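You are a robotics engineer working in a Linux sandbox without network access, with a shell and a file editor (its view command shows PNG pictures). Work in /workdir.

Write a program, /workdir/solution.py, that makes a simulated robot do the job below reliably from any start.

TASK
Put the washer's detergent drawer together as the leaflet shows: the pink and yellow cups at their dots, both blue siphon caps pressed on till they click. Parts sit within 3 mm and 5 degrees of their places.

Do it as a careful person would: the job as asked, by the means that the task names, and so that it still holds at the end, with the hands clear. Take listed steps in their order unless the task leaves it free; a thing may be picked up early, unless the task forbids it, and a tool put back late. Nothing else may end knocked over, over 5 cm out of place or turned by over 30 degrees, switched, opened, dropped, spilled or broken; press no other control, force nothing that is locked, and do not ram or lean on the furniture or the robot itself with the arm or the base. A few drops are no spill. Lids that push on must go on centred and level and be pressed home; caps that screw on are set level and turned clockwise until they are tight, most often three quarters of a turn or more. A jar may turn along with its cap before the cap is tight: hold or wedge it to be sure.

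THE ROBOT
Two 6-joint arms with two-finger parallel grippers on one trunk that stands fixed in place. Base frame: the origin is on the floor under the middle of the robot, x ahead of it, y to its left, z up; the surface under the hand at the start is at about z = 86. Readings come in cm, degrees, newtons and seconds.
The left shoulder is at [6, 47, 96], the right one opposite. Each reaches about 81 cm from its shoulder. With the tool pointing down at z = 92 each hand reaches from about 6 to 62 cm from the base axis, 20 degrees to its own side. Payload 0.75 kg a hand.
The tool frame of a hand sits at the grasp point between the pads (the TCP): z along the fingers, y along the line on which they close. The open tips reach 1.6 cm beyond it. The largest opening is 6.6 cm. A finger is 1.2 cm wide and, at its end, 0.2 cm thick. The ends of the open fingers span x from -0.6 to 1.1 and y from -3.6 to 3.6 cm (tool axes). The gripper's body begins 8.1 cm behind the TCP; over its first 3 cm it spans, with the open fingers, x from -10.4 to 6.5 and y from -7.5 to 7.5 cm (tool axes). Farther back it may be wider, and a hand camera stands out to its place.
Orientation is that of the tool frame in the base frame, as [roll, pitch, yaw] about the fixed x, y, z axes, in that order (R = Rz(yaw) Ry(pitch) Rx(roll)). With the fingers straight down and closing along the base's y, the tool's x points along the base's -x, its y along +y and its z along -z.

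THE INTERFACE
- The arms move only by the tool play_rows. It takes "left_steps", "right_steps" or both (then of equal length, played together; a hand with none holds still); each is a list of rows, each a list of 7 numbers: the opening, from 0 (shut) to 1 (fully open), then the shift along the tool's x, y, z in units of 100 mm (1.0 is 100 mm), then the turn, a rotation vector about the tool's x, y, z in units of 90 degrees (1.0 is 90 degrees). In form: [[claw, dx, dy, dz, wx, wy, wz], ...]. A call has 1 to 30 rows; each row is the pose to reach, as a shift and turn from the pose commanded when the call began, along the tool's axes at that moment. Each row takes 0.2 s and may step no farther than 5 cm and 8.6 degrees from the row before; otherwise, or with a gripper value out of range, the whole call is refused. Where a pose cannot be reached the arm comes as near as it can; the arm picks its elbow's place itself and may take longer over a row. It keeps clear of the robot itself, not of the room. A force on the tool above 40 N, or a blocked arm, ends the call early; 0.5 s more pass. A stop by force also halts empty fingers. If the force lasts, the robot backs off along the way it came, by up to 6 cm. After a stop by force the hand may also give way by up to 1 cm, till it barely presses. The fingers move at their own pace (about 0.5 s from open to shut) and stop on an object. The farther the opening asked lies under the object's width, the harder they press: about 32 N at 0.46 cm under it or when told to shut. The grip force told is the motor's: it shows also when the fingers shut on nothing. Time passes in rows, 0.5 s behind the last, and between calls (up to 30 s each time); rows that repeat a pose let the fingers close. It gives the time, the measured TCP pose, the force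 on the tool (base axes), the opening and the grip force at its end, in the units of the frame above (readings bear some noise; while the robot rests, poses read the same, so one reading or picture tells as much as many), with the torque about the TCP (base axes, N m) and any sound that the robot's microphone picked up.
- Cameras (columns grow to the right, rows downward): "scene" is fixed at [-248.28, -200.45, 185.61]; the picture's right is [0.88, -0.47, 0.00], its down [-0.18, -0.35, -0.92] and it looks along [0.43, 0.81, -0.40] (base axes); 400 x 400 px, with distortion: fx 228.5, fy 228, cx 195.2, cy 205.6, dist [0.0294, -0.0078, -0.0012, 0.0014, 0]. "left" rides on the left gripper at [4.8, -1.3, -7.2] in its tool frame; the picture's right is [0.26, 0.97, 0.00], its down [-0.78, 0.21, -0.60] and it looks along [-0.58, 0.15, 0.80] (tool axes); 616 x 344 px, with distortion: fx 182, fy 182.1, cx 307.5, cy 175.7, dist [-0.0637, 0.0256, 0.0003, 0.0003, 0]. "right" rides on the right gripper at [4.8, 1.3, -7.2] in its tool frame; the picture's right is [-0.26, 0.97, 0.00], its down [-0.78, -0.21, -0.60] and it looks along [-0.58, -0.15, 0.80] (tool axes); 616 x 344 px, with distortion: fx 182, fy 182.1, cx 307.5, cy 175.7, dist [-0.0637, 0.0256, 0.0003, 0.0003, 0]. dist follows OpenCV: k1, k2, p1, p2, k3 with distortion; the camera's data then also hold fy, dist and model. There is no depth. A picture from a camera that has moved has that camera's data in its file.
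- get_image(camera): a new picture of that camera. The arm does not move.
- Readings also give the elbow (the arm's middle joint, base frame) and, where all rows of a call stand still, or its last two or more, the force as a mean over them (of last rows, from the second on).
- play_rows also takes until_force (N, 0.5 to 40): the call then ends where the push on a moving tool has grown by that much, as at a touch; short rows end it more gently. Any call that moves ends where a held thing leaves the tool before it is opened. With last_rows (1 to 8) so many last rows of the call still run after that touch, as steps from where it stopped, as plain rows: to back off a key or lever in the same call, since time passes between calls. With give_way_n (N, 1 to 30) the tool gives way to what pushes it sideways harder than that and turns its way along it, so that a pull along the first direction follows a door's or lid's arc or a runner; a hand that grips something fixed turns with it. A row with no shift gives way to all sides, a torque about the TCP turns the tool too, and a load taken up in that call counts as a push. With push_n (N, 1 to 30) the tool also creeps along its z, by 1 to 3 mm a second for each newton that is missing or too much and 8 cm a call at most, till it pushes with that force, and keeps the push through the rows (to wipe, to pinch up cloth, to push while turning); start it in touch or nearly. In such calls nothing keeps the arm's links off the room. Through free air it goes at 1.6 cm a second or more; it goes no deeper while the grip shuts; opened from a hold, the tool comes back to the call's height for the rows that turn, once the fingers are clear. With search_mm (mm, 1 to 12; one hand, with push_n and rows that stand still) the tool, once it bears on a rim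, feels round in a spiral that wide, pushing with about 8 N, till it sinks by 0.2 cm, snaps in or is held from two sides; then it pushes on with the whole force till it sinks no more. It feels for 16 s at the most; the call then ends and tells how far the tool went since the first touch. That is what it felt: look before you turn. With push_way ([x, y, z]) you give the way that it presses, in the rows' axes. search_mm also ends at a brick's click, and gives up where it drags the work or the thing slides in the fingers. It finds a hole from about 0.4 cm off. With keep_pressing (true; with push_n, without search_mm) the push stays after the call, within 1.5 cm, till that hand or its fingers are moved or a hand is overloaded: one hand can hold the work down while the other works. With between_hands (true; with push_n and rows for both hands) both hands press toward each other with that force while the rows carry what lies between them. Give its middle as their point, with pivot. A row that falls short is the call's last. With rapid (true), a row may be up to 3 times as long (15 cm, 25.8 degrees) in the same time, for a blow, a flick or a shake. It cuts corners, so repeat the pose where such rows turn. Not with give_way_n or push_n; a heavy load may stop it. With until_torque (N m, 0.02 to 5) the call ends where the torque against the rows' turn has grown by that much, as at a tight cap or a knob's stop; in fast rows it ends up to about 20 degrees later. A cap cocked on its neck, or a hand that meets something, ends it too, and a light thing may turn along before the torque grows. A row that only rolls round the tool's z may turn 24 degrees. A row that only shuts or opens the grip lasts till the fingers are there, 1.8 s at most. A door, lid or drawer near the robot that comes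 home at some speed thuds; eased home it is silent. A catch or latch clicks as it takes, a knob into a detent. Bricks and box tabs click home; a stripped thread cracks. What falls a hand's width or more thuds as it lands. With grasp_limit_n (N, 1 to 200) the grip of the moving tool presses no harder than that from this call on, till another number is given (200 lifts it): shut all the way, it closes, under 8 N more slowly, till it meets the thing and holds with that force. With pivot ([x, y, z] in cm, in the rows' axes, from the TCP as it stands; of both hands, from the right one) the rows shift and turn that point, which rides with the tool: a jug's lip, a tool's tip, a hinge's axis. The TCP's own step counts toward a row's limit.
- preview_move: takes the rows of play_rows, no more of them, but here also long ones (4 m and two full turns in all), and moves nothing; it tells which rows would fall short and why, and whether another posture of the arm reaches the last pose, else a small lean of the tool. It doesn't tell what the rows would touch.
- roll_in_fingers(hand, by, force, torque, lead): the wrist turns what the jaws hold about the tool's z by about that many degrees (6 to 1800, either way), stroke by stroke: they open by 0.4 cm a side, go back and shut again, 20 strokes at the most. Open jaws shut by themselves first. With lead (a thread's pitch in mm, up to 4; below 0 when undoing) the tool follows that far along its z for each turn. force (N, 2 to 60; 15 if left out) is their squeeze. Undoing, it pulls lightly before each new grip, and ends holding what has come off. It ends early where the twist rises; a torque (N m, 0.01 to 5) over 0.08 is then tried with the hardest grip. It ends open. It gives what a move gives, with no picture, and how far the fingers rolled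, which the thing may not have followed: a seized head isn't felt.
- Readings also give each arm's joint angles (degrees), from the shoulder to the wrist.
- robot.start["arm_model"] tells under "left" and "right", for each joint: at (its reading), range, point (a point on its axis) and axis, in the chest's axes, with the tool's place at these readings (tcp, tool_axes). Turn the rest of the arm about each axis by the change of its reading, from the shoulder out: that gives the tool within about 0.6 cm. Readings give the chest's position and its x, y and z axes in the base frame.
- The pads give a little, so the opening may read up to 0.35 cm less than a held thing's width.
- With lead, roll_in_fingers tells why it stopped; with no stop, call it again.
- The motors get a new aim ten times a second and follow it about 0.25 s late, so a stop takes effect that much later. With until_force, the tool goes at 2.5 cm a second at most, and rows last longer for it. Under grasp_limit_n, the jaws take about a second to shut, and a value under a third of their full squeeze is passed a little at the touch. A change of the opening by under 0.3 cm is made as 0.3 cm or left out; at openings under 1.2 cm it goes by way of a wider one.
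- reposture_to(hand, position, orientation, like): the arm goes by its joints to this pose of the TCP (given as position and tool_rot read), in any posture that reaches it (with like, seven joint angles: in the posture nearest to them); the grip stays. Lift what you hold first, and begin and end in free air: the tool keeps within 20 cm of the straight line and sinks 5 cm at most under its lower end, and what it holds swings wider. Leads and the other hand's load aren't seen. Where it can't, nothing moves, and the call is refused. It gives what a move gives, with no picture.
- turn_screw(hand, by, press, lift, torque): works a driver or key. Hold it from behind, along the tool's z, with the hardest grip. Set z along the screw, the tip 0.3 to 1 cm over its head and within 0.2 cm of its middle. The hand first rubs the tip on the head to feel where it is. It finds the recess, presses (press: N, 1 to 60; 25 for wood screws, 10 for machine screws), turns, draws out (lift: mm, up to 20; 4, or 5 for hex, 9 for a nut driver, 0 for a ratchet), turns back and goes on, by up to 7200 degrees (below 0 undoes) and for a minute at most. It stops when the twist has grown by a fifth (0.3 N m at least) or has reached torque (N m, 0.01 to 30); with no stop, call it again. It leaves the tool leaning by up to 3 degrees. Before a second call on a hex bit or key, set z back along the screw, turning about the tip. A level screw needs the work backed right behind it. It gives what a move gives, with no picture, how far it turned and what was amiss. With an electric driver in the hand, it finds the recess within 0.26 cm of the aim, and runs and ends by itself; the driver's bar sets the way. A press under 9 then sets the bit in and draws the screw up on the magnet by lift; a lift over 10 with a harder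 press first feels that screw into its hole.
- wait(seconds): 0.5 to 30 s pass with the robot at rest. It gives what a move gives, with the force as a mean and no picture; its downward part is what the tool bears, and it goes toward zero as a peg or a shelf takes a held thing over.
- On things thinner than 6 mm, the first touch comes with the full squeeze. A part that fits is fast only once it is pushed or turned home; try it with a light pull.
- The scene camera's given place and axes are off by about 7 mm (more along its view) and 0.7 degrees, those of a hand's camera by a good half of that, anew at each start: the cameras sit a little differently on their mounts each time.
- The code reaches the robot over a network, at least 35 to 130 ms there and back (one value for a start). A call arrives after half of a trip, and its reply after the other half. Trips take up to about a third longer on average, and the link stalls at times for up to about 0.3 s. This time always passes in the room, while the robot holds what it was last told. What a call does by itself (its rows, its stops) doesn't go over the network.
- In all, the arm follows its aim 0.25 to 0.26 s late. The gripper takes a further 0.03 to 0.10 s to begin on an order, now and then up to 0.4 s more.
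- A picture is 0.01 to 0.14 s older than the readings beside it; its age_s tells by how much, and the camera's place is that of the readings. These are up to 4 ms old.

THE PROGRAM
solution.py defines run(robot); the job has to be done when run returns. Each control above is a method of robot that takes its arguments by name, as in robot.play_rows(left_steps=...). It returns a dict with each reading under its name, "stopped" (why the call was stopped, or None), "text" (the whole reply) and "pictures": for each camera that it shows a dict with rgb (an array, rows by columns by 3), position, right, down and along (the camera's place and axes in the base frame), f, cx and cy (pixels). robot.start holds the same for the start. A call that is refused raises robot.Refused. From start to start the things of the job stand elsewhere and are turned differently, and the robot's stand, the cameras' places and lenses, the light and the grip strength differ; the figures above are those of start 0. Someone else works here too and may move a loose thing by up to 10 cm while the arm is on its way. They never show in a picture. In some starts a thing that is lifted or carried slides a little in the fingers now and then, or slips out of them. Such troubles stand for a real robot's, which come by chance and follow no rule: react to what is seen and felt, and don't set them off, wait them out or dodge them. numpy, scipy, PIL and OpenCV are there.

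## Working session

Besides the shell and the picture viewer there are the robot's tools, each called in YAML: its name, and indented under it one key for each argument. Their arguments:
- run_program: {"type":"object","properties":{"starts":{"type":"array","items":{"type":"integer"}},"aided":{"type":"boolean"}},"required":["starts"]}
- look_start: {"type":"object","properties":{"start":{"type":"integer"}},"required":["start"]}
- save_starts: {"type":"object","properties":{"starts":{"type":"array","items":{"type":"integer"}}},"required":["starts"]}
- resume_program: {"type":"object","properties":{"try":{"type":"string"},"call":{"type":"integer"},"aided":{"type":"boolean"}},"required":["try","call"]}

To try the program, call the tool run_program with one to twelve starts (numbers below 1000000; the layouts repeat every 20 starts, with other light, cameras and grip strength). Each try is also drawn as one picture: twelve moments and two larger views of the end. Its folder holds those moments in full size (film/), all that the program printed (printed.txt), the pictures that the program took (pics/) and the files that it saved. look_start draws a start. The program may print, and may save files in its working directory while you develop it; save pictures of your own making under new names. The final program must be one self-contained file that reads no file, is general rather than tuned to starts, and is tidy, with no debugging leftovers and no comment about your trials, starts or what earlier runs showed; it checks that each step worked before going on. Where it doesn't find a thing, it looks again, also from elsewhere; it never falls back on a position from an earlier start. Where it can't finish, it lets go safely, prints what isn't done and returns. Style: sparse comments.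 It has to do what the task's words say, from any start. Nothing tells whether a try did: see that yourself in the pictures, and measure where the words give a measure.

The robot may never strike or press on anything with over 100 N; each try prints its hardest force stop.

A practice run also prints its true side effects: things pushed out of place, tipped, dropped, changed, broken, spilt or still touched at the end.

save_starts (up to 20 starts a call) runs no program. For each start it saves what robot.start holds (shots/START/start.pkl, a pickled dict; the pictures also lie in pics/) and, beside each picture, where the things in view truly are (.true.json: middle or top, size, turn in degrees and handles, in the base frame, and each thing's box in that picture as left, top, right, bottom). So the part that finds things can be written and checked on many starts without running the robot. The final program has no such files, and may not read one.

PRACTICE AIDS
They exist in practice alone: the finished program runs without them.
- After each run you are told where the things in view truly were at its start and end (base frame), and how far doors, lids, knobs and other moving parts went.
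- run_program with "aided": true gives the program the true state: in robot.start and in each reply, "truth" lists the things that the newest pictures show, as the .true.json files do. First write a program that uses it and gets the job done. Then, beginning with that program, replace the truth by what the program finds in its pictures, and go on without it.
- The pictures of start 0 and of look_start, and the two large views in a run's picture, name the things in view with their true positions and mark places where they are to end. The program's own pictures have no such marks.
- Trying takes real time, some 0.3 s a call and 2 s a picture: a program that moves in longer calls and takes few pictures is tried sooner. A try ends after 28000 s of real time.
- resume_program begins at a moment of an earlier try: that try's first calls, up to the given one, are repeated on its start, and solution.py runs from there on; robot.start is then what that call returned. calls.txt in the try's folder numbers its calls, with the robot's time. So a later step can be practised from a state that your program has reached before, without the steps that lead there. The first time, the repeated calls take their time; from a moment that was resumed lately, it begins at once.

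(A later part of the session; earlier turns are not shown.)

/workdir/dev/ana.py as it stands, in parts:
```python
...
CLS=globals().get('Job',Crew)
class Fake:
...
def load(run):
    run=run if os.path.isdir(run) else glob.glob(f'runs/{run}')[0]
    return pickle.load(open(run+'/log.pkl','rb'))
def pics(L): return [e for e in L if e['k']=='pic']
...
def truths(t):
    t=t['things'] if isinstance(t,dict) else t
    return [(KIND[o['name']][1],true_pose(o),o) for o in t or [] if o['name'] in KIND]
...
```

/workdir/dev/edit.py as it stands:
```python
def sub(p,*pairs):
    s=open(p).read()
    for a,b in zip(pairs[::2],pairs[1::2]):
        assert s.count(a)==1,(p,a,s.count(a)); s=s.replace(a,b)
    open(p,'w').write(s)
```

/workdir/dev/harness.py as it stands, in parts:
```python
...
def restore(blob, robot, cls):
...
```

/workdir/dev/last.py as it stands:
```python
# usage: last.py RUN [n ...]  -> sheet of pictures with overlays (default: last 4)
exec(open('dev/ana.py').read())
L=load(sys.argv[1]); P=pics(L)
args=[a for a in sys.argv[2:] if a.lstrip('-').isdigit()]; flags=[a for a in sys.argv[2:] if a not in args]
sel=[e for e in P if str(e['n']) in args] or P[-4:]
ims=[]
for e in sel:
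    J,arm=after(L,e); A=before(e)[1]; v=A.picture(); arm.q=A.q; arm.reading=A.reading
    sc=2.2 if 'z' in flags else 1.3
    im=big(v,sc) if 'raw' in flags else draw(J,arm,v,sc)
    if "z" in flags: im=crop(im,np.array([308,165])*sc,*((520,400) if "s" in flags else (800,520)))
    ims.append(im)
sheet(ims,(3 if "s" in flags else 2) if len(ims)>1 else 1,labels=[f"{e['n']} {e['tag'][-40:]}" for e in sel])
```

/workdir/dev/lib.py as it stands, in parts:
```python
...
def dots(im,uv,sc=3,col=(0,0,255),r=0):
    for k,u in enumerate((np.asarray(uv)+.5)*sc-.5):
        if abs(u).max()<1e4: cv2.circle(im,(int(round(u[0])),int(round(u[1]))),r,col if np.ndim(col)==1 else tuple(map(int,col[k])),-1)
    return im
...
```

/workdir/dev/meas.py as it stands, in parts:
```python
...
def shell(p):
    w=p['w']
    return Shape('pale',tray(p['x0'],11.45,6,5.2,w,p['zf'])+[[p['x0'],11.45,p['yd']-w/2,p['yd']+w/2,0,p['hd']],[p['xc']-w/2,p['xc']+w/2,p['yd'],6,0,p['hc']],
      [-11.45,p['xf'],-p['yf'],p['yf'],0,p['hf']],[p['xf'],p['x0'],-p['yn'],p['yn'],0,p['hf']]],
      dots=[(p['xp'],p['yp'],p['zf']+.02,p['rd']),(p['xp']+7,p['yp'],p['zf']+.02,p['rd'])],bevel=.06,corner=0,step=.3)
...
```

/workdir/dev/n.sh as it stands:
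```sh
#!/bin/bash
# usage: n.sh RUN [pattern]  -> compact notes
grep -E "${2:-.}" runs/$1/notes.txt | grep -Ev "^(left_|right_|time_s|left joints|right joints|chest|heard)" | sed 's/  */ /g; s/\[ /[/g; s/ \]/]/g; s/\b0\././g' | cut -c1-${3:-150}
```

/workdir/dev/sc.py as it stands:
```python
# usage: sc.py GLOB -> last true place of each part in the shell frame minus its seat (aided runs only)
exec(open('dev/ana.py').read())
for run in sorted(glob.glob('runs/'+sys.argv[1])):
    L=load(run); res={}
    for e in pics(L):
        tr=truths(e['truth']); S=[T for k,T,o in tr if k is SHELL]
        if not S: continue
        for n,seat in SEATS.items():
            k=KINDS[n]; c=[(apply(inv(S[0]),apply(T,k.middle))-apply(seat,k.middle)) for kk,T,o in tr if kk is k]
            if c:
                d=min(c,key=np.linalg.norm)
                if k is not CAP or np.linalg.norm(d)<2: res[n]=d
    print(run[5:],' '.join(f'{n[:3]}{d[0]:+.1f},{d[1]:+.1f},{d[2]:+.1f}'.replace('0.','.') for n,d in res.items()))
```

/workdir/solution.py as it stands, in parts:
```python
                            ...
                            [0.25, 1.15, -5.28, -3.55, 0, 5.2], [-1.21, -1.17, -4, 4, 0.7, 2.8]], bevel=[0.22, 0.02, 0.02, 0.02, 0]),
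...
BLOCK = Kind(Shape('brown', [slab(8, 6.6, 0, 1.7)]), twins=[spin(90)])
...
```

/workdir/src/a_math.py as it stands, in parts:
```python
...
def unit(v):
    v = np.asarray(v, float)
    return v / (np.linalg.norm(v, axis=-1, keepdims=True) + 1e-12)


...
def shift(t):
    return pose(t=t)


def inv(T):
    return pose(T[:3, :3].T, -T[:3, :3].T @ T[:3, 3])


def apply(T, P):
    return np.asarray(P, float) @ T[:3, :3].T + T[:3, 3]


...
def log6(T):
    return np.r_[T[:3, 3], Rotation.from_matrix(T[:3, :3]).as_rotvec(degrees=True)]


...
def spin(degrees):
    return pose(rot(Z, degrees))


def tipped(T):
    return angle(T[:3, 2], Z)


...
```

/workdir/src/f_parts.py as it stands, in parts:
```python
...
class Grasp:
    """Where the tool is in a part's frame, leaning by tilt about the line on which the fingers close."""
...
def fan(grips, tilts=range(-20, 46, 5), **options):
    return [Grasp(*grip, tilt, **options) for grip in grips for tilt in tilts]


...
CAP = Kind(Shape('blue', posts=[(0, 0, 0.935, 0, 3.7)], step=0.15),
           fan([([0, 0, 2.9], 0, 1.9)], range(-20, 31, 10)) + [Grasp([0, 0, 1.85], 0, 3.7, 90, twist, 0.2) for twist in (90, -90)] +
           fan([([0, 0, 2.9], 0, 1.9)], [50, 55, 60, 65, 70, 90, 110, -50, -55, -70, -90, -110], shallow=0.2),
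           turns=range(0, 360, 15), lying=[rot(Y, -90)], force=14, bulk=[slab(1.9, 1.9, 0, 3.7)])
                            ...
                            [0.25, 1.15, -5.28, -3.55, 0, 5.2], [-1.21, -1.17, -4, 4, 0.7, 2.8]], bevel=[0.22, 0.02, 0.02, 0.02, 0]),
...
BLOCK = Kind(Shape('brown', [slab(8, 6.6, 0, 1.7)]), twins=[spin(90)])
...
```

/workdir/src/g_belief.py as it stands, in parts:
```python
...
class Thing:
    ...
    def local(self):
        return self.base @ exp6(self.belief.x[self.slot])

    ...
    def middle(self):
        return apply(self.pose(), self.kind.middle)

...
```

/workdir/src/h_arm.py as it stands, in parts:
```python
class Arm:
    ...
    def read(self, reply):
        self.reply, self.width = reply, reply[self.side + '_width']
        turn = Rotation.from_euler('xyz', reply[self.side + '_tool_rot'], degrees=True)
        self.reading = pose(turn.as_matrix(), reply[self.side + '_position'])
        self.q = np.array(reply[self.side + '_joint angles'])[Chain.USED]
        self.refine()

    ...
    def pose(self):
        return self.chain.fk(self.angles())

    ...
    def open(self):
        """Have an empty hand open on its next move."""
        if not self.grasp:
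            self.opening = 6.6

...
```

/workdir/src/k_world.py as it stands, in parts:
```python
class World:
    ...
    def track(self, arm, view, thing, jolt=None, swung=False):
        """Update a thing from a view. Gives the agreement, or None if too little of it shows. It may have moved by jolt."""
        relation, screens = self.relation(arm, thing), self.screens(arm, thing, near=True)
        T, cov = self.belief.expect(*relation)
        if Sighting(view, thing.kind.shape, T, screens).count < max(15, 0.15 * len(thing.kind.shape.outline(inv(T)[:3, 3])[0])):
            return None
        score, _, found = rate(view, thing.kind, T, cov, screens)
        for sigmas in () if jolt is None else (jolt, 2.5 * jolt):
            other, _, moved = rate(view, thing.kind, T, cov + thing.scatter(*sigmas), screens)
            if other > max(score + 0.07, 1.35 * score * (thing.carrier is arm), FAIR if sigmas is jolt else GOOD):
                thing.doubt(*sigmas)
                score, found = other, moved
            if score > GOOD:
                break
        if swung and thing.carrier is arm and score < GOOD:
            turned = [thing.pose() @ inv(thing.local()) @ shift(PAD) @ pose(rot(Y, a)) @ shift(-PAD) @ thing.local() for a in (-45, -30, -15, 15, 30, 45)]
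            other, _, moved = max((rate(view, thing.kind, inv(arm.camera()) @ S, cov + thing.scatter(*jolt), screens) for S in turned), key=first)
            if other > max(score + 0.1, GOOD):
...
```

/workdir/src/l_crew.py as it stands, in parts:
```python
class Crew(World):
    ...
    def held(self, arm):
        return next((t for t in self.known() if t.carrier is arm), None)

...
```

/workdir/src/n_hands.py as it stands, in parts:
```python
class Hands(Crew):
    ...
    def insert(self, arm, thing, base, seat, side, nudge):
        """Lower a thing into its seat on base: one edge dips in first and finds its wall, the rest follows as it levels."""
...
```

View /workdir/dev/v.png

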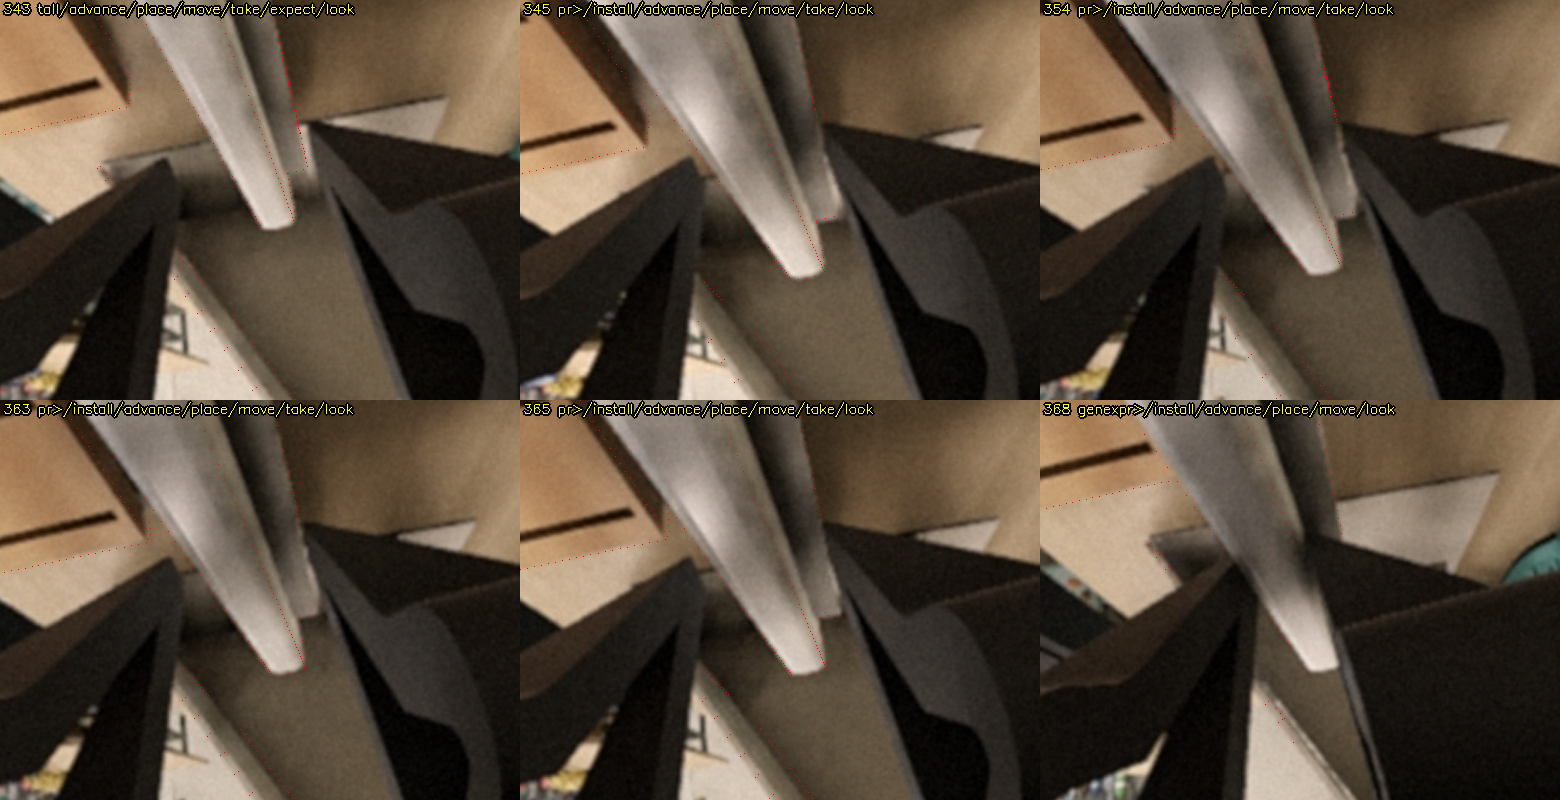

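```bash
cd /workdir && export OMP_NUM_THREADS=1 && python - <<'E'
import sys; sys.path.insert(0,'dev')
from edit import sub
sub('src/f_parts.py','''             fan([([-0.45, 0, 6.6], turn, 1.4) for turn in (90, 270)], range(-20, 41, 5)), turns=[0], force=28, twins=[shift(-0.9 * X) @ spin(180)])''',
'''             [Grasp([-0.45, 0, 6.6 + abs(tilt) / 300], turn, 1.4, tilt) for turn in (90, 270) for tilt in range(-20, 41, 5)],
             turns=[0], slack=1.15, force=28, twins=[shift(-0.9 * X) @ spin(180)])''')
E
dev/n.sh 019_start37 "PLAN|TROUBLE|GO cap|RECAL|END|snap|width" 105 | awk -F'[][]' '$2>100 && $2<345' | head -75
```

```text
[107] END cap 1 -1 57.91 1.00
[107] PLAN cap 1 cap 1 3.89 left -55 1.90 [31.22 -.4]
[116] width 1.85 1.90 12.00
[126] PLAN cap 1 cap 1 .16 left 10 1.90 None
[133] width 1.82 1.90 12.70
[140] GO cap 1 [2.28 -1. 1.] miss [-.13 .04 .04] [-.08 -.06 -.19] F .50
[142] GO cap 1 [2.28 -1. 1.] miss [-.19 -.04 .06] [.57 -.17 -.1] F .50
[144] GO cap 1 [2.28 -1. 1.] miss [-.17 .01 -.02] [.33 .34 .06] F -.10
[146] GO cap 1 [2.28 -1. 1.] miss [.06 .02 .01] [.1 -.09 .16] F -.40
[148] GO cap 1 [.9 . .] miss [.06 .16 .9] [-6.09 7.38 -.17] F 10.00
[151] GO cap 1 [2.28 -1. 1.] miss [. -.27 -.29] [-2.27 -2.51 -.26] F -.60
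[153] GO cap 1 [2.28 -1. 1.] miss [.07 .51 .42] [-.61 -.05 .11] F -1.30
[155] GO cap 1 [2.28 -1. 1.] miss [-.22 .08 -.12] [1.53 -1.39 .08] F -.70
[157] GO cap 1 [2.28 -1. 1.] miss [-.23 -.08 -.17] [-.86 .16 -.29] F -1.30
[159] GO cap 1 [.9 . .] miss [.07 .3 .78] [-.45 -.79 -.15] F 9.40
[162] GO cap 1 [2.28 -1. 1.] miss [.09 -.21 -.07] [-1.49 -1.56 -.63] F .60
[164] GO cap 1 [2.28 -1. 1.] miss [-.09 . .09] [.22 .04 -.12] F -.60
[166] GO cap 1 [.9 . .] miss [.13 .23 .74] [-.5 -.02 .22] F 8.60
[169] GO cap 1 [2.28 -1. 1.] miss [-.03 .11 -.17] [-.19 -.11 -.08] F .00
[171] GO cap 1 [.9 . .] miss [.17 .28 .65] [-.37 .07 -.5] F 8.90
[172] TROUBLE the cap 1 does not go in
[173] PLAN cap 1 cap 1 5.08 left 10 1.90 None
[178] GO cap 1 [2.28 -1. 1.] miss [-.11 -.02 -.13] [4.03 -1.79 1.17] F 1.70
[180] GO cap 1 [.9 . .] miss [.11 -.08 .06] [-.35 .02 -.31] F 1.00
[182] GO cap 1 [0 0 0] miss [.15 -.05 .88] [.34 -.58 .47] F 10.60
[185] RECAL pink
[185] GO cap 1 [2.28 -1. 1.] miss [-.08 -.23 -.] [-2.25 1.05 -1.8] F .00
[187] GO cap 1 [2.28 -1. 1.] miss [-.22 .03 .02] [1.67 .2 .3] F .00
[189] GO cap 1 [2.28 -1. 1.] miss [-.11 .16 -.17] [-.44 -.19 .03] F -.10
[191] GO cap 1 [2.28 -1. 1.] miss [-.17 .12 -.17] [-.26 .2 -.1] F -.10
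[193] GO cap 1 [.9 . .] miss [.06 .46 .76] [1.25 -.64 .21] F 9.00
[196] GO cap 1 [2.28 -1. 1.] miss [-.12 .02 .02] [-.15 -.03 .27] F -1.00
[198] GO cap 1 [.9 . .] miss [.05 .16 .76] [-.44 -1.62 .74] F 6.50
[201] GO cap 1 [2.28 -1. 1.] miss [-.02 -.09 .15] [-1.07 .51 -.93] F -.40
[203] GO cap 1 [.9 . .] miss [.21 -.3 .03] [. -.16 -.59] F 3.40
[205] GO cap 1 [0 0 0] miss [.4 -.1 .87] [1.2 -1.31 .41] F 10.10
[206] TROUBLE the cap 1 does not go in
[207] PLAN cap 1 shell 1.83 right 20 .30 [34.57 7.87]
[217] width .26 .30 22.00
[221] PLAN cap 1 cap 1 .00 left 10 1.90 [27.8 35.97]
[229] PLAN cap 1 cap 1 .29 left -10 1.90 None
[236] width 1.80 1.90 13.00
[244] GO cap 1 [2.28 -1. 1.] miss [.02 .44 .4] [-2.82 2.39 -.11] F .20
[246] GO cap 1 [2.28 -1. 1.] miss [.03 .18 .04] [-.28 .07 -.09] F -.30
[248] GO cap 1 [2.28 -1. 1.] miss [-.01 .21 .09] [-.13 .07 -.08] F -1.40
[250] GO cap 1 [2.28 -1. 1.] miss [.02 .11 .13] [-.02 -.09 -.15] F -.20
[252] GO cap 1 [.9 . .] miss [.4 .16 1.1] [-1.22 .09 .16] F 11.90
[255] GO cap 1 [2.28 -1. 1.] miss [.19 .14 -.14] [.12 -.1 -.11] F -.10
[257] GO cap 1 [2.28 -1. 1.] miss [.09 .06 .04] [.19 -.3 .26] F -.20
[259] GO cap 1 [.9 . .] miss [-.05 -.05 .15] [2.12 -.79 -.5] F 5.30
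[261] GO cap 1 [0 0 0] miss [-.04 -.04 .81] [.08 -.79 .62] F 9.80
[264] GO cap 1 [2.28 -1. 1.] miss [-.03 .29 .13] [.17 .11 .3] F .30
[266] GO cap 1 [2.28 -1. 1.] miss [-.01 .26 .13] [.12 .12 .18] F .00
[268] GO cap 1 [2.28 -1. 1.] miss [.02 .2 .13] [.23 -.06 .13] F .00
[270] GO cap 1 [2.28 -1. 1.] miss [.06 -.01 -.] [-.35 -.3 -.11] F .50
[272] GO cap 1 [.9 . .] miss [-.03 -.12 .02] [-.12 -.42 -.05] F 2.00
[274] GO cap 1 [0 0 0] miss [-.17 . .92] [-.34 -1.07 .53] F 12.40
[277] GO cap 1 [2.28 -1. 1.] miss [.13 .26 .02] [-.12 -.16 -.] F .60
[279] GO cap 1 [2.28 -1. 1.] miss [-.03 .24 -.05] [-.03 -.13 -.08] F .50
[281] GO cap 1 [2.28 -1. 1.] miss [.09 .22 .21] [-.24 -.2 -.05] F -.60
[283] GO cap 1 [2.28 -1. 1.] miss [.29 .26 .19] [-.06 -.62 -.31] F .80
[285] GO cap 1 [.9 . .] miss [.45 .28 1.22] [6.61 4.6 .1] F 12.90
[286] TROUBLE the cap 1 does not go in
[287] PLAN cap 1 cap 1 5.09 left -10 1.90 None
[293] GO cap 1 [2.28 -1. 1.] miss [.05 -.06 -.01] [.97 -.67 .33] F .10
[295] GO cap 1 [.9 . .] miss [-.06 -.1 .08] [-.65 .69 -.05] F .80
[297] GO cap 1 [0 0 0] miss [-.01 -.06 .] [.32 .01 .24] F .70
[307] REPLY None ['heard: snap']
[315] END cap 2 -1 52.33 1.05
[315] PLAN cap 2 cap 2 3.75 left -55 1.90 [29.26 22.]
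[322] width 1.78 1.90 12.90
[331] PLAN cap 2 cap 2 .09 left 0 1.90 None
[338] width 1.80 1.90 12.80
```

```bash
cd /workdir && export OMP_NUM_THREADS=1 && cat > dev/c1.py <<'E'
# usage: c1.py RUN lo hi : cap bottom in the cup's frame, believed vs true
exec(open('dev/ana.py').read())
L=load(sys.argv[1]); lo,hi=map(int,sys.argv[2:4])
for e in pics(L):
    if lo<=e['n']<=hi and 'go/look' in e['tag'] and 'post' in e:
        J=restore(e['post'],Fake(),CLS); arm=J.arms[e['side']=='right']; cap=J.held(arm)
        if cap is None or cap.kind is not CAP: continue
        cup=J.things[J.dots[cap.name=='cap 2']]; tr=truths(e['truth'])
        C=[np.array(o['centre']) for k,T,o in tr if k is cup.kind]; c=[o for k,T,o in tr if k is CAP]
        if not C or not c: continue
        o=min(c,key=lambda o:np.linalg.norm(o['centre']-cap.middle()))
        R=cup.pose()[:3,:3]; bel=(cap.middle()-cup.middle())@R; tru=(o['centre']-C[0])@R
        tool=arm.pose()[:3,:3]
        print(e['n'],'bel',bel.round(2),f'{tipped(cap.pose()):.0f}','true',tru.round(2),o['tilt'],'err tool',((bel-tru)@R.T@tool).round(2),{k[:3]:v and round(float(v),2) for k,v in e['scores'].items()})
E
python dev/c1.py 019_start37 140 300 | sed 's/  */ /g; s/\[ /[/g; s/ \]/]/g; s/\b0\././g' | awk 'NR%2==1 || /true \[[^]]* (1\.[0-9]|2\.[0-6])/' | head -40; python dev/last.py 019_start37 146 148 166 182 261 297 z s
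```

```text
140 bel [-.13 .04 3.39] 4 true [-.03 .14 3.32] 4 err tool [.12 -. -.1] {'she': .53, 'pin': .45, 'cap': .66}
144 bel [-.16 -. 3.33] 4 true [-.04 .22 3.22] 4 err tool [.22 -.07 -.15] {'she': .55, 'pin': .58, 'cap': .74}
148 bel [.3 .35 2.85] 10 true [.43 .56 2.72] 11 err tool [.2 -.05 -.17] {'she': .57, 'pin': .57, 'cap': .77}
153 bel [.07 .53 3.77] 2 true [.15 .98 3.7] 2 err tool [.33 -.26 -.19] {'she': .5, 'pin': .63, 'cap': .74}
157 bel [-.22 -.06 3.18] 2 true [-.23 .42 3.21] 4 err tool [.32 -.33 -.08] {'she': .51, 'pin': .51, 'cap': .8}
162 bel [-.06 -.27 3.28] 1 true [-.11 .34 3.39] 6 err tool [.42 -.46 -.02] {'she': .52, 'pin': .55, 'cap': .58}
166 bel [.02 .14 2.71] 2 true [-.09 .72 2.79] 9 err tool [.34 -.49 -.06] {'she': .53, 'pin': .54, 'cap': .61}
171 bel [.28 .4 2.62] 2 true [.21 1.03 2.8] 13 err tool [.44 -.49 -.01] {'she': .54, 'pin': .41, 'cap': .63}
180 bel [.11 -.07 2.02] 4 true [.24 .19 2.02] 15 err tool [.25 -.09 -.12] {'she': .54, 'pin': .46, 'cap': .5}
182 bel [.13 -.06 1.95] 3 true [.25 .21 1.92] 14 err tool [.23 -.1 -.15] {'she': .53, 'pin': .45, 'cap': .5}
185 bel [-.05 -.16 3.35] 4 true [.05 .53 3.31] 15 err tool [.49 -.42 -.25] {'she': .34, 'pin': .58, 'cap': .65}
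189 bel [-.11 .17 3.18] 3 true [.05 .76 3.14] 13 err tool [.47 -.28 -.28] {'she': .5, 'pin': .6, 'cap': .74}
193 bel [.04 .42 2.73] 1 true [.05 .9 2.83] 19 err tool [.36 -.32 -.08] {'she': .49, 'pin': .43, 'cap': .49}
198 bel [-.11 .07 2.73] 1 true [-.12 .75 2.91] 20 err tool [.52 -.47 -.06] {'she': .47, 'pin': .44, 'cap': .51}
203 bel [.31 -.19 2.] 2 true [.32 .51 2.11] 20 err tool [.51 -.48 -.13] {'she': .45, 'pin': .52, 'cap': .54}
205 bel [.36 -.14 1.94] 1 true [.31 .41 2.01] 21 err tool [.36 -.41 -.12] {'she': .47, 'pin': .46, 'cap': .55}
244 bel [.09 .53 3.75] 3 true [.2 .73 3.34] 2 err tool [. -.25 -.4] {'she': .59, 'pin': .55, 'cap': .66}
248 bel [-.01 .21 3.44] 6 true [.08 .41 2.97] 5 err tool [.01 -.2 -.47] {'she': .53, 'pin': .53, 'cap': .7}
252 bel [.4 .2 3.07] 4 true [.48 .31 2.87] 3 err tool [.01 -.13 -.21] {'she': .56, 'pin': .47, 'cap': .74}
257 bel [.08 .06 3.39] 6 true [.23 .21 3.09] 4 err tool [.06 -.2 -.3] {'she': .52, 'pin': .48, 'cap': .71}
259 bel [-.07 -.12 2.12] 6 true [. . 1.8] 5 err tool [.03 -.12 -.32] {'she': .53, 'pin': .49, 'cap': .69}
261 bel [-.06 -.04 1.88] 3 true [.03 .08 1.6] 3 err tool [.04 -.14 -.29] {'she': .51, 'pin': .5, 'cap': .63}
266 bel [-.11 .36 3.48] 3 true [-.04 .4 2.99] 2 err tool [.1 -.06 -.48] {'she': .56, 'pin': .48, 'cap': .76}
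270 bel [-.06 .1 3.35] 3 true [.06 .13 2.9] 2 err tool [.14 -.08 -.44] {'she': .56, 'pin': .45, 'cap': .73}
272 bel [-.14 -.01 1.99] 3 true [.03 .06 1.5] 2 err tool [.16 -.16 -.48] {'she': .52, 'pin': .46, 'cap': .69}
274 bel [-.2 .01 1.99] 3 true [.03 .07 1.5] 2 err tool [.22 -.18 -.47] {'she': .55, 'pin': .45, 'cap': .71}
279 bel [.07 .13 3.3] 3 true [.19 .18 2.79] 2 err tool [.15 -.1 -.49] {'she': .55, 'pin': .45, 'cap': .77}
283 bel [.38 .15 3.54] 3 true [.52 .17 2.98] 3 err tool [.19 -.09 -.53] {'she': .54, 'pin': .54, 'cap': .87}
293 bel [.02 -.09 3.34] 2 true [.03 -.06 3.4] 2 err tool [.03 . .06] {'she': .56, 'pin': .6, 'cap': .7}
295 bel [-.03 -.08 2.05] 2 true [-.04 -.01 2.1] 1 err tool [.06 -. .06] {'she': .52, 'pin': .57, 'cap': .69}
297 bel [-.01 -.07 1.07] 3 true [-. .04 1.1] 1 err tool [.11 .01 .04] {'she': .55, 'pin': .6, 'cap': .49}
```

View /workdir/dev/v.png

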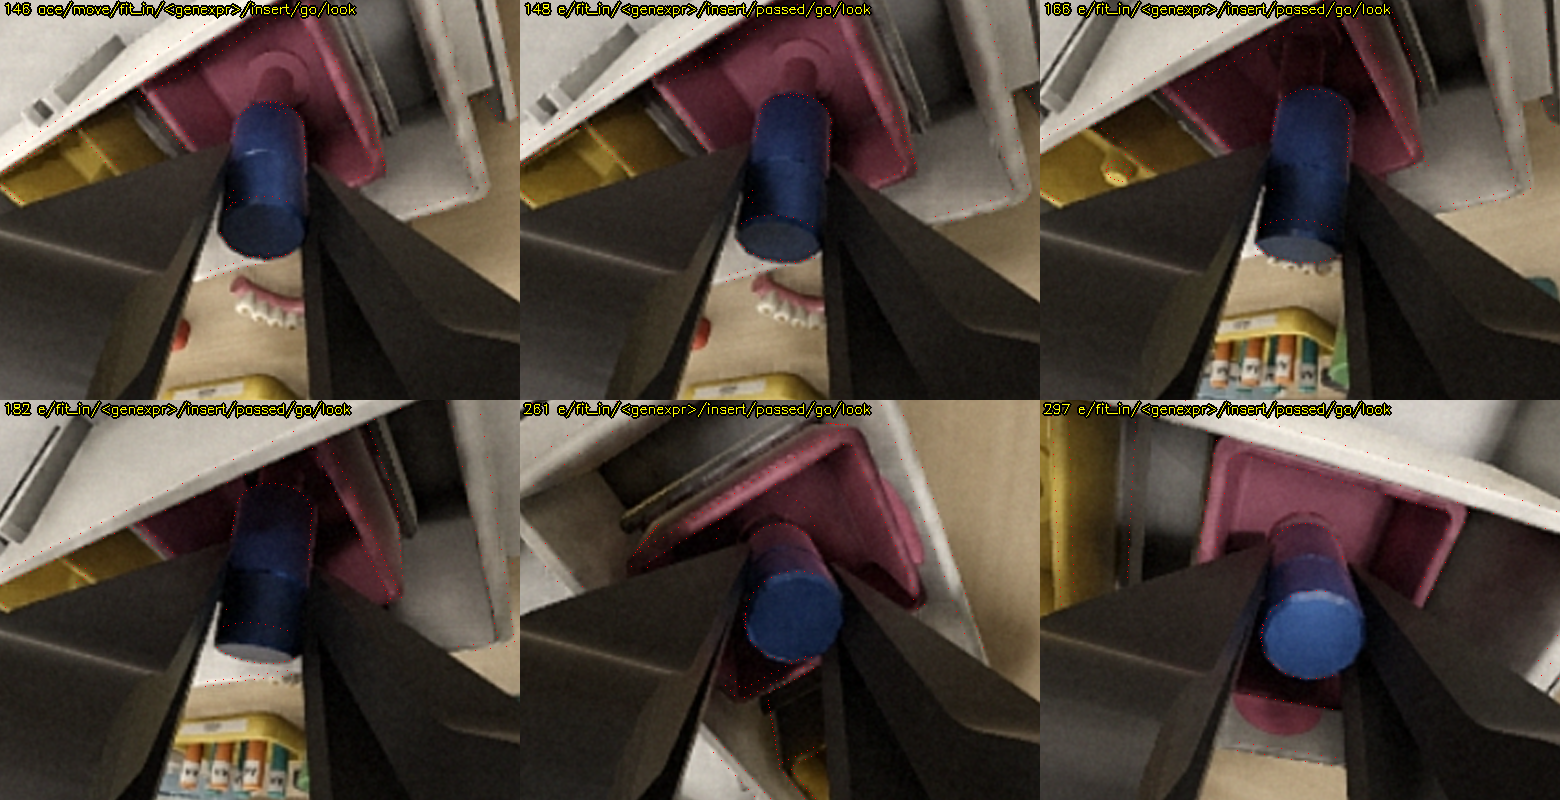

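```bash
cd /workdir && export OMP_NUM_THREADS=1 && cat > dev/c2.py <<'E'
# usage: c2.py RUN n... : errors (believed - true) in tool axes of cap and cup, cap in hand, mount
exec(open('dev/ana.py').read())
L=load(sys.argv[1]); ns=list(map(int,sys.argv[2:]))
for e in pics(L):
    if e['n'] in ns and 'post' in e:
        J=restore(e['post'],Fake(),CLS); arm=J.arms[e['side']=='right']; cap=J.held(arm)
        cup=J.things[J.dots[cap.name=='cap 2']]; tr=truths(e['truth']); tool=arm.pose()[:3,:3]
        C=[np.array(o['centre']) for k,T,o in tr if k is cup.kind] or [cup.middle()]; c=[o for k,T,o in tr if k is CAP]
        o=min(c,key=lambda o:np.linalg.norm(o['centre']-cap.middle()))
        A=cap.local()
        print(e['n'],'cap',((cap.middle()-o['centre'])@tool).round(2),'cup',((cup.middle()-C[0])@tool).round(2),'inhand',apply(A,CAP.middle).round(2),np.degrees(A[:2,2]).round(0),'mount',J.belief.x[arm.mount].round(2),'w',arm.width,'toolY',tool[:,1].round(1))
E
python dev/c2.py 019_start37 135 138 140 146 148 151 153 159 162 166 171 182 238 244 250 261 274 293 297 | sed 's/  */ /g; s/\[ /[/g; s/ \]/]/g; s/\b0\././g'
```

```text
135 cap [.07 -.16 .13] cup [.15 -.34 .03] inhand [.23 .01 1.85] [-10. .] mount [.06 -.3 .43 .59 -.21 -.02] w 1.82 toolY [.9 .4 .]
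138 cap [.26 -.27 .01] cup [.19 -.22 .04] inhand [.27 .01 1.8] [-10. .] mount [.06 -.3 .44 .56 -.18 -.01] w 1.82 toolY [.7 .7 .]
140 cap [.25 -.19 -.01] cup [.14 -.19 .09] inhand [.27 .02 1.79] [-10. -.] mount [.06 -.31 .44 .53 -.18 -.01] w 1.82 toolY [.7 .7 -.1]
146 cap [.23 -.19 -.03] cup [.04 -.12 .16] inhand [.27 .03 1.78] [-10. -.] mount [.06 -.31 .44 .52 -.18 -.01] w 1.82 toolY [.7 .7 -.1]
148 cap [.28 -.17 -.04] cup [.08 -.12 .14] inhand [.31 .04 1.69] [-20. -1.] mount [.06 -.31 .44 .52 -.18 -.01] w 1.82 toolY [.7 .7 -.1]
151 cap [.22 -.17 -.05] cup [-.14 .06 .02] inhand [.33 .04 1.67] [-20. -1.] mount [.06 -.31 .44 .52 -.17 -.01] w 1.82 toolY [.7 .7 -.1]
153 cap [.2 -.24 -.16] cup [-.13 .02 .04] inhand [.34 .02 1.66] [-20. -1.] mount [.06 -.31 .44 .52 -.17 -.01] w 1.82 toolY [.7 .7 -.]
159 cap [.18 -.18 -.11] cup [-.02 .11 -.11] inhand [.35 -.01 1.63] [-21. -.] mount [.06 -.31 .44 .52 -.16 -.01] w 1.82 toolY [.7 .7 -.]
162 cap [.22 -.2 -.14] cup [-.19 .26 -.12] inhand [.38 -.02 1.6] [-21. .] mount [.05 -.31 .44 .52 -.16 -.01] w 1.82 toolY [.7 .7 -.]
166 cap [.19 -.21 -.2] cup [-.15 .28 -.14] inhand [.41 -.03 1.53] [-22. 1.] mount [.06 -.31 .44 .52 -.16 -.01] w 1.82 toolY [.7 .7 .]
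171 cap [.3 -.2 -.18] cup [-.14 .29 -.17] inhand [.51 -.04 1.45] [-24. 1.] mount [.05 -.31 .44 .52 -.16 -.01] w 1.82 toolY [.7 .7 .]
182 cap [.4 -.27 -.28] cup [.17 -.16 -.13] inhand [.56 -.07 1.34] [-25. .] mount [.05 -.31 .44 .52 -.16 -.02] w 1.8 toolY [.7 .7 -.]
238 cap [.4 -.1 .09] cup [-.22 .27 -.05] inhand [.14 . 1.9] [10. .] mount [.05 -.31 .44 .56 -.16 -.02] w 1.8 toolY [-.2 1. -.]
244 cap [-.14 -.24 -.01] cup [-.14 . .38] inhand [.2 . 1.8] [10. .] mount [.05 -.32 .46 .53 -.12 -.01] w 1.8 toolY [.9 -.4 .]
250 cap [-.11 -.22 -.12] cup [-.17 -.02 .37] inhand [.23 . 1.73] [10. -.] mount [.05 -.32 .46 .53 -.12 -.01] w 1.8 toolY [.9 -.4 .1]
261 cap [-.12 -.32 .06] cup [-.15 -.18 .34] inhand [.35 -.02 1.23] [10. 2.] mount [.05 -.32 .46 .52 -.11 -.01] w 1.8 toolY [.9 -.3 .1]
274 cap [-.06 -.36 -.11] cup [-.27 -.18 .36] inhand [.41 -.03 1.12] [11. 2.] mount [.05 -.32 .46 .52 -.11 -.02] w 1.8 toolY [.9 -.4 .1]
293 cap [.32 -. -.04] cup [.29 -.01 -.1] inhand [.42 .01 .82] [5. 1.] mount [.05 -.32 .46 .54 -.15 -.03] w 1.73 toolY [-.4 .9 .]
297 cap [.32 -.07 -.12] cup [.21 -.07 -.15] inhand [.45 . .72] [5. 1.] mount [.05 -.31 .47 .55 -.16 -.03] w 1.73 toolY [-.4 .9 .]
```

```bash
cd /workdir && export OMP_NUM_THREADS=1 && cat > dev/c3.py <<'E'
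# first descent of each cap: true lateral offset of the bottom before and after, error of the estimate
exec(open('dev/ana.py').read())
for run in sorted(glob.glob('runs/'+sys.argv[1])):
    L=load(run); seen={}
    for e in pics(L):
        if 'go/look' in e['tag'] and 'post' in e:
            J=restore(e['post'],Fake(),CLS); arm=J.arms[e['side']=='right']; cap=J.held(arm)
            if cap is None or cap.kind is not CAP: continue
            cup=J.things[J.dots[cap.name=='cap 2']]; tr=truths(e['truth'])
            C=[np.array(o['centre']) for k,T,o in tr if k is cup.kind]; c=[o for k,T,o in tr if k is CAP]
            if not C or not c: continue
            o=min(c,key=lambda o:np.linalg.norm(o['centre']-cap.middle())); tool=arm.pose()[:3,:3]
            H=np.array([unit(tool[:,0]*[1,1,0]),unit(tool[:,1]*[1,1,0]),Z]).T
            bel=(cap.pose()[:3,3]-cup.pose()[:3,3])@H-[0,0,.92]; err=((cap.middle()-cup.middle())-(o['centre']-C[0]))@H
            seen.setdefault(cap.name,[]).append(('passed' in e['tag'],bel,err,arm.grasp.tilt))
    for n,v in seen.items():
        k=next((i for i,x in enumerate(v) if x[0]),None)
        if not k: continue
        print(run[5:],n[-1],'t',v[k][3],'pre',v[k-1][1][:2].round(2),'err',v[k-1][2].round(2),'then',v[k][1].round(2),'descents',sum(x[0] and not y[0] for x,y in zip(v[1:],v)))
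E
python dev/c3.py '01[79]*' | sed 's/  */ /g; s/\[ /[/g; s/ \]/]/g; s/\b0\././g'; dev/n.sh 019_start51 "PLAN cap 2|TROUBLE|GO cap 2 \[(0.9|0 )" 100 | head -30
```

```text
017_start22 1 t 10 pre [-.01 .31] err [.18 -.04 .05] then [-.18 .26 1.86] descents 3
017_start22 2 t 20 pre [.01 .08] err [-.27 .03 -.16] then [-.13 -.07 .76] descents 1
017_start29 1 t 10 pre [.04 .05] err [-.03 .12 -.15] then [.12 .1 .99] descents 1
017_start29 2 t 10 pre [.34 .14] err [.09 .1 -.1] then [.15 .14 1.15] descents 1
017_start31 1 t 0 pre [.25 -.01] err [.14 .08 -.04] then [.02 .01 .95] descents 1
017_start31 2 t 10 pre [-.2 .24] err [.06 -.05 .] then [.06 .24 .88] descents 1
017_start33 1 t 0 pre [.3 -.2] err [.23 -.05 -.02] then [.3 -.07 1.03] descents 1
017_start33 2 t 10 pre [.04 .39] err [.21 .02 .16] then [-.09 .43 1.85] descents 2
019_start23 1 t 0 pre [-.12 .1] err [.07 -.03 -.01] then [.01 -.07 .75] descents 1
019_start23 2 t 0 pre [.11 -.09] err [-.03 -.07 .02] then [.21 -.13 1.1] descents 1
019_start34 1 t 10 pre [.1 .12] err [.09 -.01 .] then [.04 .06 .88] descents 1
019_start34 2 t 20 pre [-. .12] err [-.04 -.03 -.04] then [-.14 -.07 .96] descents 1
019_start35 1 t 0 pre [.34 -.25] err [.18 .01 -.15] then [-.12 -.06 1.16] descents 1
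019_start35 2 t 0 pre [.27 -.07] err [.2 -.03 .05] then [.41 -.07 .97] descents 1
019_start36 1 t 0 pre [.09 -.24] err [.08 -.03 -.21] then [-.06 .2 .74] descents 1
019_start36 2 t 0 pre [.3 -.04] err [.24 -.05 .09] then [.22 -.04 .96] descents 1
019_start37 1 t 10 pre [-.06 .22] err [.22 -.06 .15] then [-.16 .28 1.79] descents 13
019_start37 2 t 0 pre [-.01 .26] err [.05 .08 -.16] then [.24 .59 1.54] descents 3
019_start38 1 t 0 pre [.36 .1] err [.27 -. .09] then [.29 .03 1.19] descents 1
019_start38 2 t 10 pre [.06 .12] err [.05 .11 -.04] then [.35 -.26 .58] descents 1
019_start39 1 t 10 pre [.04 .12] err [-.01 .03 -.06] then [-.05 -.06 .81] descents 1
019_start39 2 t 20 pre [.19 .19] err [.07 .04 .02] then [.48 .54 .98] descents 1
019_start51 1 t 0 pre [.17 .09] err [.17 .08 .04] then [-.08 .02 .91] descents 1
019_start51 2 t 10 pre [-.55 -.26] err [.15 -.26 .19] then [-.69 -.4 1.79] descents 13
[145] PLAN cap 2 cap 2 .31 left 90 3.70 [38.34 3.83]
[164] PLAN cap 2 cap 2 3.98 left 55 1.90 [36.81 4.8]
[182] PLAN cap 2 cap 2 .17 left 10 1.90 None
[198] GO cap 2 [.9 . .] miss [.31 .14 .98] [-2.86 1.75 -.64] F 4.90
[203] GO cap 2 [.9 . .] miss [.33 .11 .67] [2.08 7.53 -.17] F 4.80
[214] GO cap 2 [.9 . .] miss [.21 .25 1.17] [-4.52 5.68 -.29] F 9.20
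[225] GO cap 2 [.9 . .] miss [.19 .8 1.28] [1.04 -.43 .6] F 12.50
[226] TROUBLE the cap 2 does not go in
[227] PLAN cap 2 cap 2 5.08 left 10 1.90 None
[240] GO cap 2 [.9 . .] miss [.05 .27 1.02] [4.99 10.58 -2.58] F 9.70
[251] GO cap 2 [.9 . .] miss [.31 -.08 1.32] [1.3 .7 -.61] F 13.90
[262] GO cap 2 [.9 . .] miss [-.05 -.24 .81] [1.45 .3 -.66] F 13.60
[273] GO cap 2 [.9 . .] miss [.15 -.36 .97] [.32 .04 -1.46] F 14.70
[274] TROUBLE the cap 2 does not go in
[275] PLAN cap 2 cap 2 .00 left 10 1.90 [38.9 21.31]
[283] PLAN cap 2 cap 2 .39 left -10 1.90 None
[292] TROUBLE the grip on the cap 2 missed
[294] PLAN cap 2 cap 2 1.74 left 30 1.90 None
[296] TROUBLE the cap 2 is not where it was
[301] PLAN cap 2 cap 2 .00 left 90 3.70 [37.44 23.02]
[317] PLAN cap 2 cap 2 3.80 left -50 1.90 [37.32 21.8]
[334] PLAN cap 2 cap 2 1.89 left -10 1.90 None
[357] GO cap 2 [.9 . .] miss [.63 .08 .89] [.42 -1.67 -.02] F 16.00
[368] GO cap 2 [.9 . .] miss [.14 -.05 .73] [.38 -.59 .11] F 14.90
[373] GO cap 2 [.9 . .] miss [.03 -.14 .7] [.36 -.63 .43] F 13.60
[384] GO cap 2 [.9 . .] miss [.08 -.09 .33] [.33 .97 .34] F 2.90
[386] GO cap 2 [0 0 0] miss [.65 -.13 1.13] [.23 -.97 .46] F 12.50
[387] TROUBLE the cap 2 does not go in
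[388] PLAN cap 2 cap 2 6.93 left -10 1.90 None
[401] GO cap 2 [.9 . .] miss [.28 .1 .17] [.79 -.25 .42] F .50
```

```bash
cd /workdir && export OMP_NUM_THREADS=1 && python - <<'E'
s=open('dev/c3.py').read()
s=s.replace("arm.grasp.tilt))","arm.grasp.tilt,log6(inv(J.seats[cup.name])@cup.local()),tipped(J.shell.pose()),o['tilt'],[o['tilt'] for k,T,o in tr if k is cup.kind][0],(inv(cup.pose())@cap.pose())[:2,3]))")
s=s[:s.index("        print(run")]+"        x=v[k-1]; print(run[5:],n[-1],'cup-seat',x[4][:3].round(2),x[4][3:].round(1),'shell tilt',round(x[5],1),'true cap/cup tilt',x[6],x[7],'miss',x[8].round(2),'n',sum(x[0] and not y[0] for x,y in zip(v[1:],v)))\n"
open('dev/c4.py','w').write(s)
E
python dev/c4.py '01[79]*' | sed 's/  */ /g; s/\[ /[/g; s/ \]/]/g; s/\b0\././g'
```

```text
017_start22 1 cup-seat [.23 .19 -.12] [-2.2 -3.6 -.9] shell tilt .4 true cap/cup tilt 3 0 miss [-.03 .1] n 3
017_start22 2 cup-seat [-.04 -.01 .07] [-.1 .4 .3] shell tilt .4 true cap/cup tilt 4 0 miss [-.11 .02] n 1
017_start29 1 cup-seat [.07 .02 .03] [.1 -.8 -.1] shell tilt .1 true cap/cup tilt 1 0 miss [-.02 .01] n 1
017_start29 2 cup-seat [.28 .08 -.04] [1. -4.7 -.7] shell tilt .1 true cap/cup tilt 0 0 miss [-.09 -.1] n 1
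017_start31 1 cup-seat [.1 -.23 -.02] [-.8 -1.4 -.1] shell tilt .3 true cap/cup tilt 0 0 miss [-.12 .11] n 1
017_start31 2 cup-seat [.02 -.16 -.01] [-5.2 -1.2 -.5] shell tilt .3 true cap/cup tilt 6 0 miss [.02 .01] n 1
017_start33 1 cup-seat [-.38 -.02 -.06] [.1 4.4 -.1] shell tilt .2 true cap/cup tilt 4 0 miss [.06 .12] n 1
017_start33 2 cup-seat [.3 .14 -.16] [-2.5 -5. -1.] shell tilt .3 true cap/cup tilt 6 0 miss [-.04 .12] n 2
019_start23 1 cup-seat [.02 -. .04] [-.1 .1 .2] shell tilt .2 true cap/cup tilt 1 0 miss [-.1 .1] n 1
019_start23 2 cup-seat [-.01 -.04 -.01] [-. -.4 .3] shell tilt .2 true cap/cup tilt 1 0 miss [-.12 .] n 1
019_start34 1 cup-seat [.28 .14 -.05] [-2.1 -4. -.8] shell tilt .2 true cap/cup tilt 4 0 miss [.05 -.11] n 1
019_start34 2 cup-seat [.07 -.03 -.02] [-1.6 -1.4 -1.2] shell tilt .3 true cap/cup tilt 5 0 miss [-.02 -.01] n 1
019_start35 1 cup-seat [-.36 .2 -.] [3.2 5.3 -.2] shell tilt .2 true cap/cup tilt 6 0 miss [.11 .13] n 1
019_start35 2 cup-seat [-.45 .16 -.06] [2.3 4.9 -.3] shell tilt .2 true cap/cup tilt 6 0 miss [-.01 .06] n 1
019_start36 1 cup-seat [.27 .01 .08] [2.2 -4.2 -.1] shell tilt .2 true cap/cup tilt 5 0 miss [.08 -.08] n 1
019_start36 2 cup-seat [-.39 -.07 -.19] [-1.3 3.9 1.1] shell tilt .2 true cap/cup tilt 5 0 miss [.07 -.11] n 1
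019_start37 1 cup-seat [.25 .04 -.12] [-3.2 -3.3 -.3] shell tilt .2 true cap/cup tilt 5 0 miss [.06 .02] n 13
019_start37 2 cup-seat [-.14 -.05 .16] [1.7 3. -.7] shell tilt .2 true cap/cup tilt 4 0 miss [.08 .09] n 3
019_start38 1 cup-seat [-.41 .01 -.05] [-.6 4.7 .3] shell tilt .1 true cap/cup tilt 4 0 miss [.06 -.23] n 1
019_start38 2 cup-seat [.08 -.01 .01] [.1 -.7 -.1] shell tilt .1 true cap/cup tilt 0 0 miss [-.1 .04] n 1
019_start39 1 cup-seat [.17 .06 .] [-.1 -1.8 -.1] shell tilt .3 true cap/cup tilt 2 0 miss [-. .03] n 1
019_start39 2 cup-seat [.14 .06 -.] [1.1 -2.9 .3] shell tilt .3 true cap/cup tilt 2 0 miss [-.12 .05] n 1
019_start51 1 cup-seat [.18 -.24 -.03] [-1.1 -2.7 -.1] shell tilt .4 true cap/cup tilt 3 0 miss [.09 .09] n 1
019_start51 2 cup-seat [-.27 .24 -.17] [-1. 9.1 .2] shell tilt .5 true cap/cup tilt 6 0 miss [.11 .13] n 13
```

```bash
cd /workdir && export OMP_NUM_THREADS=1 && python - <<'E'
import sys; sys.path.insert(0,'dev')
from edit import sub
sub('src/k_world.py','1.35 * score * (thing.carrier is arm)','1.35 * score * bool(thing.carrier)')
E
cat dev/replay.py
```

```text
# shadow replay of whole runs with the present estimator: replay.py [v] [NAME] RUN...   (stats: believed - true in the shell frame)
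exec(open('dev/ana.py').read())
from collections import defaultdict
REC=Fake(); REC.n=0; Crew.look=_look
runs=[a for a in sys.argv[1:] if '_start' in a]; V=[a[2:] for a in sys.argv[1:] if a.startswith('v=')]
for a in sys.argv[1:]:
    if a.startswith('x='): exec(a[2:])
D=defaultdict(list); SC=defaultdict(list)
def nm(c): return c and getattr(c,'name',None) or c and c.side
for run in runs:
    L=load(run); J=None; last=None
    for e in pics(L):
        J0,a0=before(e)
        if J is None: J,_=before(e); rb=J.robot
        arm=J.arms[e['side']=='right']; rb.pic=decode(e)
        for n,t0 in J0.things.items():
            t=J.things[n]; was=last and last.things[n]
            if was is None or nm(t0.carrier)==nm(was.carrier) and (t0.base is None)==(was.base is None) and (t0.base is None or np.allclose(t0.base,was.base)): continue
            if t0.base is None: t.base is not None and t.found() and t.forget(); continue
            if not t.found(): continue
            if isinstance(t0.carrier,Arm):
                A=J.arms[t0.carrier.side=='right']; g=t0.carrier.grasp; b=inv(A.pose())@t.pose(); ideal=inv(g.tool)@t.kind.nearest(inv(g.tool),b)
                slip=log6(shift(-PAD)@b@inv(ideal)@shift(PAD))*[1,0,1,0,1,0]; t.put(shift(PAD)@exp6(slip)@shift(-PAD)@ideal,A,0.08,0.04,0.08,0.7,1.2,0.7); A.grasp=g
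            elif t0.carrier is not None: t.put(t0.base,J.shell,*((0.12,0.12,0.3,2,2,1.5) if isinstance(was.carrier,Arm) else (0.07,0.04,0.04,0.4,0.4,0.6)))
            elif isinstance(was.carrier,Arm): t.rest(t0.pose(),0.5,10 if t.kind is CAP else 3)
            elif 'scores' in e: t.rest(t.pose()@inv(was.pose())@t0.pose(),.2,2)
        arm.width,arm.travelled,arm.q=a0.width,a0.travelled,a0.q
        if 'scores' not in e:
            miss=[t for t in J.things.values() if not t.found()]
            J.scan(arm,miss if 'locate' in e['tag'] else None); last=after(L,e)[0]
            for n in ('cap 1','cap 2'):
                a,b=J.things['cap 1'],J.things['cap 2']; c=last.things['cap 1']
                if a.found() and b.found() and c.found() and not a.carrier and not b.carrier and np.linalg.norm(a.middle()-c.middle())>np.linalg.norm(b.middle()-c.middle()):
                    J.things['cap 1'],J.things['cap 2']=b,a; a.name,b.name=b.name,a.name
            for n in ('cap 1','cap 2'):
                t,c=J.things[n],last.things[n]
                if t.found() and c.found() and t.pose()[:3,2]@c.pose()[:3,2]<0: t.rest(t.pose()@shift(3.7*Z)@pose(rot(Y,180)),.3,3)
            continue
        last=after(L,e)[0]
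        if 'genexpr>/go' in e['tag'] and J.held(arm) and J.shell.found(): J.shell.doubt(0.1,0.1,0,0,0,0.7); J.held(arm).doubt(0.04,0.01,0.04,0.3,1,0.3)
        things=[J.things[n] for n in e['scores'] if J.things[n].found()]; sc=J.look(arm,*things)
        for t,s in zip(things,sc):
            where='hand' if t.carrier is arm else 'seat' if t.carrier else 'bench'
            if s is not None and (e['scores'][t.name] or 0)>.3: SC[t.name[:3],where].append(s)
            tr=truths(e['truth']); S=[T for k,T,o in tr if k is SHELL]; c=[o for k,T,o in tr if k is t.kind]
            if not c or t.kind is SHELL: continue
            o=min(c,key=lambda o:np.linalg.norm(o['centre']-t.middle())); d=''
            if S and J.shell.found() and 'shell' in e['scores']:
                d=apply(inv(J.shell.pose()),t.middle())-apply(inv(S[0]),o['centre']); x=unit((inv(J.shell.pose())@arm.pose())[:3,0]*[1,1,0])
                if where=='hand': D[t.name[:3],'touch' if 'genexpr' in e['tag'] else 'free'].append([*d,d@x,d@np.cross(Z,x),abs(tipped(t.pose())-o['tilt'])])
                d=d.round(2)
            elif where=='hand': D[t.name[:3],'air'].append([0,0,t.middle()[2]-o['centre'][2],0,0,abs(tipped(t.pose())-o['tilt'])])
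            if any(t.name.startswith(v) for v in V): print(run[4:],e['n'],t.name,e['tag'].split('/')[-3][:6],'%.2f/%.2f'%(s or 0,e['scores'][t.name] or 0),'tilt %.1f/%d'%(tipped(t.pose()),o['tilt']),'dz %.2f'%(t.middle()[2]-o['centre'][2]),d)
for k in sorted(D): a=np.array(D[k]); print(k,len(a),np.median(a,0).round(2),a.std(0).round(2))
print(' '.join(f"{k[0]}/{k[1]} {np.median(SC[k]):.2f}>{min(SC[k]):.2f}" for k in sorted(SC)))
```

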